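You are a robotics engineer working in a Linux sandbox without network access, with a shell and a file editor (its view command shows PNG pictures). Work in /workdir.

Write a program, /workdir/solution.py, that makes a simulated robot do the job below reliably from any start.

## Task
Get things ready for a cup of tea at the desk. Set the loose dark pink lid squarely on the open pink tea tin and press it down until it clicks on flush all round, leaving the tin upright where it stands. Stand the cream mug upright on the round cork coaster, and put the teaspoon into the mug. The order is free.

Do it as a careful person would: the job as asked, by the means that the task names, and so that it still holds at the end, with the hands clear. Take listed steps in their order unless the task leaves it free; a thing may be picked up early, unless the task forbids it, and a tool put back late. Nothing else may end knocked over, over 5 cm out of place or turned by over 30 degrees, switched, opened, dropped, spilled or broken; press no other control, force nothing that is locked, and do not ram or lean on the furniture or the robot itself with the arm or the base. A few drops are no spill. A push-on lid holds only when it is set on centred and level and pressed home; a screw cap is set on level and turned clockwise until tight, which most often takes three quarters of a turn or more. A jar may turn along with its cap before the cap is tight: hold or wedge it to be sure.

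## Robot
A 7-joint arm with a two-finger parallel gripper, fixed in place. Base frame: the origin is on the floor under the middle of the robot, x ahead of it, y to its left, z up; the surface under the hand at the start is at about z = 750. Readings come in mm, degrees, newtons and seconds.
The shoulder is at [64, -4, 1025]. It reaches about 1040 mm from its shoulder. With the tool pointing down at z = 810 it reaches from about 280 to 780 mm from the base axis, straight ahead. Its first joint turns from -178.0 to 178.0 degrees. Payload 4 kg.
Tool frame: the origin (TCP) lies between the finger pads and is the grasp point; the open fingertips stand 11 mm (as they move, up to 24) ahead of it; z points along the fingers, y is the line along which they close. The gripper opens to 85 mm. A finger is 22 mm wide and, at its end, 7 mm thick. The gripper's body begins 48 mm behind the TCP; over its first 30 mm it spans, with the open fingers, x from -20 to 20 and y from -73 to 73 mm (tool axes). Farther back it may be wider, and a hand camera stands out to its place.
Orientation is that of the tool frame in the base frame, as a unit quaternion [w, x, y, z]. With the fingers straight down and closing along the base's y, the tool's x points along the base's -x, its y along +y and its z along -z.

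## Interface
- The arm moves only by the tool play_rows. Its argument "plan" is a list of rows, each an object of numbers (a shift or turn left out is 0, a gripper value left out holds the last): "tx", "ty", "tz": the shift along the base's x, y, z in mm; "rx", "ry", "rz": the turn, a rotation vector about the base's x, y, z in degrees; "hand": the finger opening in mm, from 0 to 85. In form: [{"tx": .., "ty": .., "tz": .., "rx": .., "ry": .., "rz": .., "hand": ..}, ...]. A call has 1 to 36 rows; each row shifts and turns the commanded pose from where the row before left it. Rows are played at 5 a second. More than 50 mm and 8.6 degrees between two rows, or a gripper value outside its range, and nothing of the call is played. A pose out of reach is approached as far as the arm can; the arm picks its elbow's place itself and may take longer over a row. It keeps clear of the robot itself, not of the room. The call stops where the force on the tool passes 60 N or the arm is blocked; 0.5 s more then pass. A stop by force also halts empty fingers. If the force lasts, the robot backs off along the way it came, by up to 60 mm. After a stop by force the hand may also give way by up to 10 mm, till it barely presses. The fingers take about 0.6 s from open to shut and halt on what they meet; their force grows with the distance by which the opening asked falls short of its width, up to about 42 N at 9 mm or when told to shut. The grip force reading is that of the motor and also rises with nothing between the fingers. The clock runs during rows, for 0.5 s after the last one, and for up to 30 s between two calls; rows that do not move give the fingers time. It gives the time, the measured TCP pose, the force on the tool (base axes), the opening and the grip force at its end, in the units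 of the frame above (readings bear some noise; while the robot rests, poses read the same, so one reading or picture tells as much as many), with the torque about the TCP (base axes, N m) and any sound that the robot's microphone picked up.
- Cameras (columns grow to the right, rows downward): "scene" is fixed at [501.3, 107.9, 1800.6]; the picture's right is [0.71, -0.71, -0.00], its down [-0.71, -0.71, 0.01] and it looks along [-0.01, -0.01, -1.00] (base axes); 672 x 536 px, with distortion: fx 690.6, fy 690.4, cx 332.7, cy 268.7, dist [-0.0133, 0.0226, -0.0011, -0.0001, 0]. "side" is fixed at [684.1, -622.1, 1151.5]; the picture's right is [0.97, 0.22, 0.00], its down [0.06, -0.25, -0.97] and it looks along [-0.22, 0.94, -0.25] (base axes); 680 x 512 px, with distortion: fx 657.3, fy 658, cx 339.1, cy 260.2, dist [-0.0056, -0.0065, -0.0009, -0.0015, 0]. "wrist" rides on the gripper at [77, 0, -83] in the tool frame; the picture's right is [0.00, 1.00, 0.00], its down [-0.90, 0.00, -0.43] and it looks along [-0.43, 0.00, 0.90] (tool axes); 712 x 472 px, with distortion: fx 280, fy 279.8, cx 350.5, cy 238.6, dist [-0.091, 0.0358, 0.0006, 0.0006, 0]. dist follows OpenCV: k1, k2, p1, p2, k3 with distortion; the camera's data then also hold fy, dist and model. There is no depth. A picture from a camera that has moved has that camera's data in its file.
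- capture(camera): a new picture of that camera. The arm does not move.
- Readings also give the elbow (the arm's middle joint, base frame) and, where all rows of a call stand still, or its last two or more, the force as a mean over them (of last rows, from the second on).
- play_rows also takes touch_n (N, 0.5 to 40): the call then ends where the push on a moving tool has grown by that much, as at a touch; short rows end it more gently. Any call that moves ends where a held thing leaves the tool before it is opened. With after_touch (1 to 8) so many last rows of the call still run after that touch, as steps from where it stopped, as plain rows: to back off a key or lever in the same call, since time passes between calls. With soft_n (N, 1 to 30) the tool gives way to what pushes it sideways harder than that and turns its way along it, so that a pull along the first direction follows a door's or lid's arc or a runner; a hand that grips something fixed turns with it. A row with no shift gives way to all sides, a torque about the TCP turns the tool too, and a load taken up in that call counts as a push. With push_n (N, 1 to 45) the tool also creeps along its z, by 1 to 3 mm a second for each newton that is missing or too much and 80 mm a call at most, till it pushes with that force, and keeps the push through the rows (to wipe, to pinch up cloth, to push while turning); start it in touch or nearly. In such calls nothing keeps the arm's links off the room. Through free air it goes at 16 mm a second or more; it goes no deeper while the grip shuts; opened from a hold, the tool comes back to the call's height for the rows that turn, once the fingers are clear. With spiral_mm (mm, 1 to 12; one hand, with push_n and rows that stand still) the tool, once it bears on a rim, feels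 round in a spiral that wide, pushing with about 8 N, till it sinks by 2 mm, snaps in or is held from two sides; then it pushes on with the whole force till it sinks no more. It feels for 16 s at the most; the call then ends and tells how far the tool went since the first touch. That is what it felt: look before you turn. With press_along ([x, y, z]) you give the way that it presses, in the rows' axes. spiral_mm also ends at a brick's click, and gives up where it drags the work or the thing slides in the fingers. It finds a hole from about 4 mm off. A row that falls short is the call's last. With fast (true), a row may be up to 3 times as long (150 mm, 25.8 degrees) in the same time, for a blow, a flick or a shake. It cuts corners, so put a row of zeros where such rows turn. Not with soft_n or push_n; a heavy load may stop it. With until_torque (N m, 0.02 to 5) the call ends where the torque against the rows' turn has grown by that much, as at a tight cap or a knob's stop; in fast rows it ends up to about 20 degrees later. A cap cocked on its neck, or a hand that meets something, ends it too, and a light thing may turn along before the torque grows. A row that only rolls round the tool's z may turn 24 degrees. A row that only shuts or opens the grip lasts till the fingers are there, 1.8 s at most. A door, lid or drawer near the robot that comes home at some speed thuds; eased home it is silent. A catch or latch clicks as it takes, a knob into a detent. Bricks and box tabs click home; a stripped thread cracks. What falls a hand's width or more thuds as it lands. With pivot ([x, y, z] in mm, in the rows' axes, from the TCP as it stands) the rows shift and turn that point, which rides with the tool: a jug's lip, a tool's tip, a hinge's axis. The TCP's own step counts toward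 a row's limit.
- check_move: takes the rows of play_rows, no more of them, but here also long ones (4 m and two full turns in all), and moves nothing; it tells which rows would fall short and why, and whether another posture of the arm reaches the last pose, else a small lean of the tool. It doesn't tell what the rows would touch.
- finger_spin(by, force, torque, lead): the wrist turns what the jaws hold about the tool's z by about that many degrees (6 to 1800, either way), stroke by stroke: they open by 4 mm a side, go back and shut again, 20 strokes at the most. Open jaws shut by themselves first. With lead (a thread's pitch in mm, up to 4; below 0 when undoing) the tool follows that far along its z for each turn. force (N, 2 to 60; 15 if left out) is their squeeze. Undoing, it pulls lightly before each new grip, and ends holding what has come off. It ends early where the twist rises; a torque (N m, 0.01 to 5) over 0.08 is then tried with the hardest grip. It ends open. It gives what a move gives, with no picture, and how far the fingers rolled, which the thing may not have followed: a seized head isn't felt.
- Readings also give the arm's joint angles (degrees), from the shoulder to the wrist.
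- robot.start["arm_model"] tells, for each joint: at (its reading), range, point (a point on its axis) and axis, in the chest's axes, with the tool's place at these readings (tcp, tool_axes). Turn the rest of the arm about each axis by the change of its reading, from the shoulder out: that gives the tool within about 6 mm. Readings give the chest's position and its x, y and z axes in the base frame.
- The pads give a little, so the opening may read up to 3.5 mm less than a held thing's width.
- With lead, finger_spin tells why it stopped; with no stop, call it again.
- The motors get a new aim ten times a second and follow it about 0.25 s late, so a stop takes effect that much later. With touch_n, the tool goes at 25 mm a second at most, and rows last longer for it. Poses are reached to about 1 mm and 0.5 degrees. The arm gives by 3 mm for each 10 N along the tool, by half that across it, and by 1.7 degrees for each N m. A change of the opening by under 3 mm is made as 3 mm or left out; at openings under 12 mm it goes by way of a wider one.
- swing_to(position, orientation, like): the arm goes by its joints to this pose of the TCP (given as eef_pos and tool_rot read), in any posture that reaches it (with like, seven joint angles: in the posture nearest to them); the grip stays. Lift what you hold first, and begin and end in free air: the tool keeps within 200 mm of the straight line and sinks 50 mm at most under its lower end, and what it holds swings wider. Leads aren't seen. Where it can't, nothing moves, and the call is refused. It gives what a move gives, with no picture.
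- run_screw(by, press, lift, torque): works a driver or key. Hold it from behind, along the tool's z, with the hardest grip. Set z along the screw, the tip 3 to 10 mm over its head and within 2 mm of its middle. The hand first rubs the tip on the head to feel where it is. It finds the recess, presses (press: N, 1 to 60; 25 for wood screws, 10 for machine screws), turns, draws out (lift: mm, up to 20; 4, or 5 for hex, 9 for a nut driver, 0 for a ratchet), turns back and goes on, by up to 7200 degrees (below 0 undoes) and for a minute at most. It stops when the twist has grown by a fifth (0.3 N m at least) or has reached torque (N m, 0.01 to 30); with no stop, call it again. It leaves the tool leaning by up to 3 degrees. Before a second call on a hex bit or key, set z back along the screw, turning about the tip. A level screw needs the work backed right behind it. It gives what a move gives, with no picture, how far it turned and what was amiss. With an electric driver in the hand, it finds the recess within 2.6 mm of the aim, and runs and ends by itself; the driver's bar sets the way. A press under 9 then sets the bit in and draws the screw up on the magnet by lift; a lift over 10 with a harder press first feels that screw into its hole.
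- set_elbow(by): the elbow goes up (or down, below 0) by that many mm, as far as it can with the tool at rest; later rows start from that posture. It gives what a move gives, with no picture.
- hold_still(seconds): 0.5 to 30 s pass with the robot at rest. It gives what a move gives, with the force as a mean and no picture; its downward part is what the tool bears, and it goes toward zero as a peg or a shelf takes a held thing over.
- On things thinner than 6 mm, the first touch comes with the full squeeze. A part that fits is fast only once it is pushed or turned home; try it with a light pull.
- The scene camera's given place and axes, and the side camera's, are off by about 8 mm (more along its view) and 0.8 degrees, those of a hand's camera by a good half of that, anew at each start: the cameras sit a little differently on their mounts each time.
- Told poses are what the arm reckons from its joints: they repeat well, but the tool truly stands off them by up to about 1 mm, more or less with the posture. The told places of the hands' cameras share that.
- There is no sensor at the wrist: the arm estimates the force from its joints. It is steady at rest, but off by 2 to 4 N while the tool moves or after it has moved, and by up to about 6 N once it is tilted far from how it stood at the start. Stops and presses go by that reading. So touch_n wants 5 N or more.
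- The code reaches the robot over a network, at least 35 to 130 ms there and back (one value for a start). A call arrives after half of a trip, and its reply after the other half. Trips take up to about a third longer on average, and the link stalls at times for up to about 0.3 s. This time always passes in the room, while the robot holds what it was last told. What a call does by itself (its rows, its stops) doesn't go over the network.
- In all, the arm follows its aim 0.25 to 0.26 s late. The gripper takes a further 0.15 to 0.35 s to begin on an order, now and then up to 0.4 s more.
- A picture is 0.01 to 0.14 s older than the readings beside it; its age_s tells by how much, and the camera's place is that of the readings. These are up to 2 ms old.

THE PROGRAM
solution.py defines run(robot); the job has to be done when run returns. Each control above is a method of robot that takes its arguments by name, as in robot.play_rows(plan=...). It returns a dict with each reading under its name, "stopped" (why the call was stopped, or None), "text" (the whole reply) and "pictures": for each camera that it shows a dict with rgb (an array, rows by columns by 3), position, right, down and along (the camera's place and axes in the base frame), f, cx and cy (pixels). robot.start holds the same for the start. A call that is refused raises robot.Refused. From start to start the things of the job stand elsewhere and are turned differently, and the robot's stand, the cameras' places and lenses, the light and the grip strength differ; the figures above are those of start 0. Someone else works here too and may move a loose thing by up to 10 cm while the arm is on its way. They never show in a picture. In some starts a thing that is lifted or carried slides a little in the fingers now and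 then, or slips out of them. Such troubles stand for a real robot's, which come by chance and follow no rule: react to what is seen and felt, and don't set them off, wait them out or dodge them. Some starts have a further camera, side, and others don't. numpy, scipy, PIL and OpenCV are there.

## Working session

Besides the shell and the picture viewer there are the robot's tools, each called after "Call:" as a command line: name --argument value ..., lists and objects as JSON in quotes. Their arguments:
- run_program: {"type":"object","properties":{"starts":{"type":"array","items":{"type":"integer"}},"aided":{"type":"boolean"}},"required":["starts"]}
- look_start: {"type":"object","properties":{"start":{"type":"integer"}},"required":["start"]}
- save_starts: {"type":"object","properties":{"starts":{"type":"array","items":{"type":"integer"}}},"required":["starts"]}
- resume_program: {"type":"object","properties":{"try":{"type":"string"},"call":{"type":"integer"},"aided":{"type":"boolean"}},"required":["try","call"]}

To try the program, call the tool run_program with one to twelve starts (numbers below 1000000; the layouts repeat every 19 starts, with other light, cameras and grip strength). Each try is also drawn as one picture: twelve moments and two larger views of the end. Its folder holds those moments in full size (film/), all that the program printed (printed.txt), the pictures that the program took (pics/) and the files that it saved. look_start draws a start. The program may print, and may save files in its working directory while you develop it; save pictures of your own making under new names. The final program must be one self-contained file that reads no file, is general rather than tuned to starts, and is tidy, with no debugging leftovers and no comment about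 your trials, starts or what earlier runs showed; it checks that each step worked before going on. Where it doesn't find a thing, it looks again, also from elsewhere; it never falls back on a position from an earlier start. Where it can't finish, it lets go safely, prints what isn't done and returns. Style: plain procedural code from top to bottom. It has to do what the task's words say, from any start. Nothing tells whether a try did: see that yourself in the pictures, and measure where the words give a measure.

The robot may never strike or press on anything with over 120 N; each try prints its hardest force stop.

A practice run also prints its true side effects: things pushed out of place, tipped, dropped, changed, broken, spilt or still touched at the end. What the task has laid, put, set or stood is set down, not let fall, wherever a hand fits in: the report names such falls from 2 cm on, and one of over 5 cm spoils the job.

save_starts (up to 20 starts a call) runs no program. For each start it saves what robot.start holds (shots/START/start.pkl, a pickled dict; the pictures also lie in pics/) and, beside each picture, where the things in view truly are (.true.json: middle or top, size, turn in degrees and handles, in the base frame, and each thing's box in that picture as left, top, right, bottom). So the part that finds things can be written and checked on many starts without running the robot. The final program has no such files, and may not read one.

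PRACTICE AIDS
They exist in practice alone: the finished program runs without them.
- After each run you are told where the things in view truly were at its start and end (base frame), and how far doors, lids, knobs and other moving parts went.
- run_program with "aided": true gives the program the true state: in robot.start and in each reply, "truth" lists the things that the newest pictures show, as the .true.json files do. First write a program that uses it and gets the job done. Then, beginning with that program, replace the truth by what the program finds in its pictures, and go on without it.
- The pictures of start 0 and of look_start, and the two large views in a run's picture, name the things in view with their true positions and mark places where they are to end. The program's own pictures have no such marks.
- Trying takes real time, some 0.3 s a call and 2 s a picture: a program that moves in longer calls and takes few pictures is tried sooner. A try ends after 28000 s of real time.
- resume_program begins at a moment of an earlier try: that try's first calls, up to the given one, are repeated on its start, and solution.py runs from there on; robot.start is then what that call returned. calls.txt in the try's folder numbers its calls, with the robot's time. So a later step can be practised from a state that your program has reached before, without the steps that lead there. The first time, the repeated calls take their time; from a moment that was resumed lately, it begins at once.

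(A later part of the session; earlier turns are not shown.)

View /workdir/v/a.png

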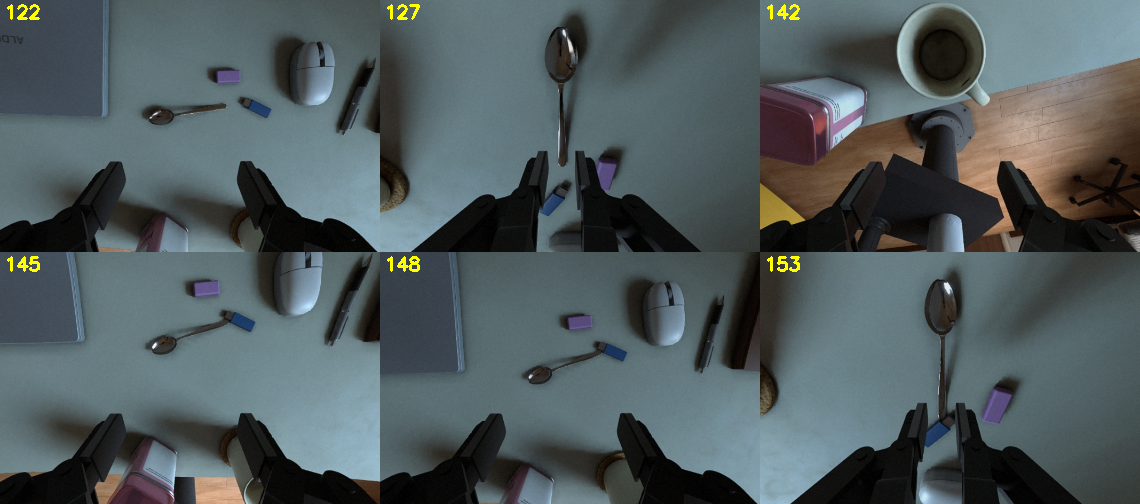

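```bash
cd /workdir; python3 - <<'E'
import glob,cv2,numpy as np
T=[]
for s in range(124,131):
    im=cv2.imread(f'runs/027_start{s}/film.png'); h,w=im.shape[:2]
    im=cv2.resize(im[h-400:,w//2+18:w-18],(390,260)); cv2.putText(im,str(s),(4,250),0,.6,(0,255,255),2); T.append(im)
P=sorted(glob.glob('runs/027_start126/pics/*wrist.png'))
print([p.split('/')[-1][:3] for p in P[-12:]])
for f in (P[-10],P[-7]):
    im=cv2.resize(cv2.imread(f),(390,260)); cv2.putText(im,'126:'+f.split('/')[-1][:3],(4,250),0,.6,(0,255,255),2); T.append(im)
cv2.imwrite('v/a.png',np.vstack([np.hstack(T[i:i+3]) for i in (0,3,6)]))
E
cmp solution.py runs/027_start130/solution.py && echo same
```

```text
['120', '124', '127', '132', '143', '147', '150', '155', '165', '168', '174', '181']
same
```

View /workdir/v/a.png

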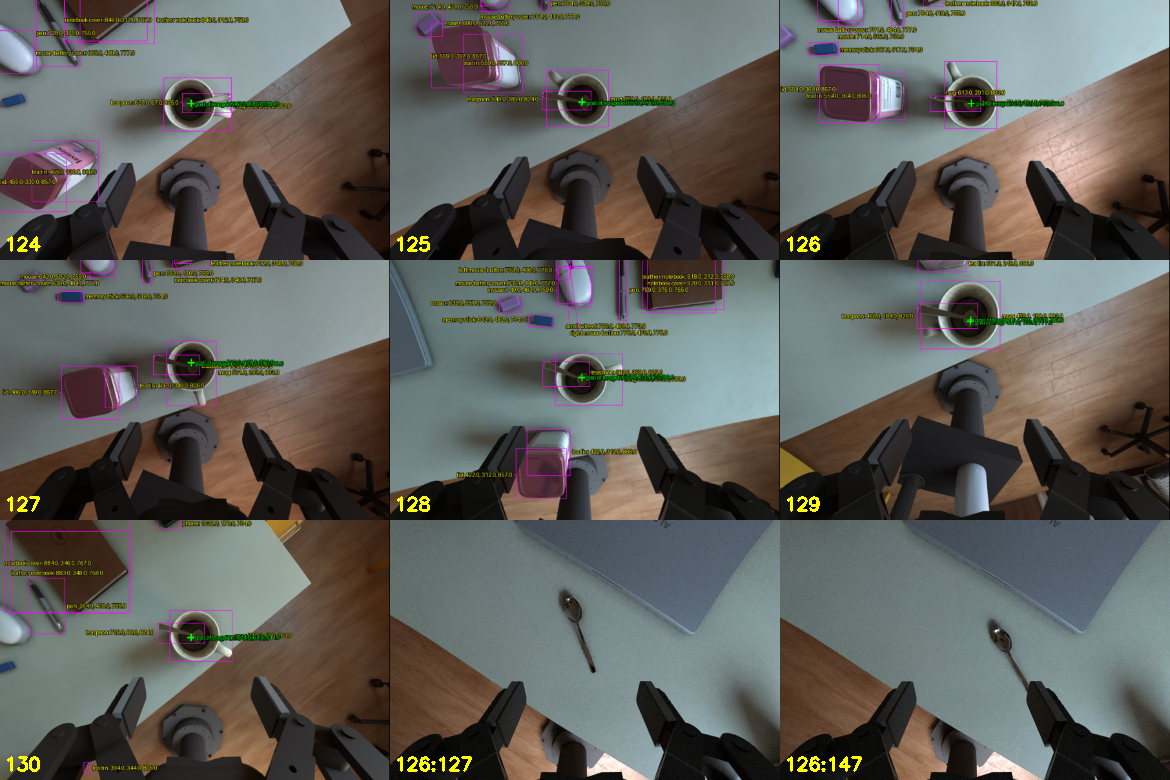

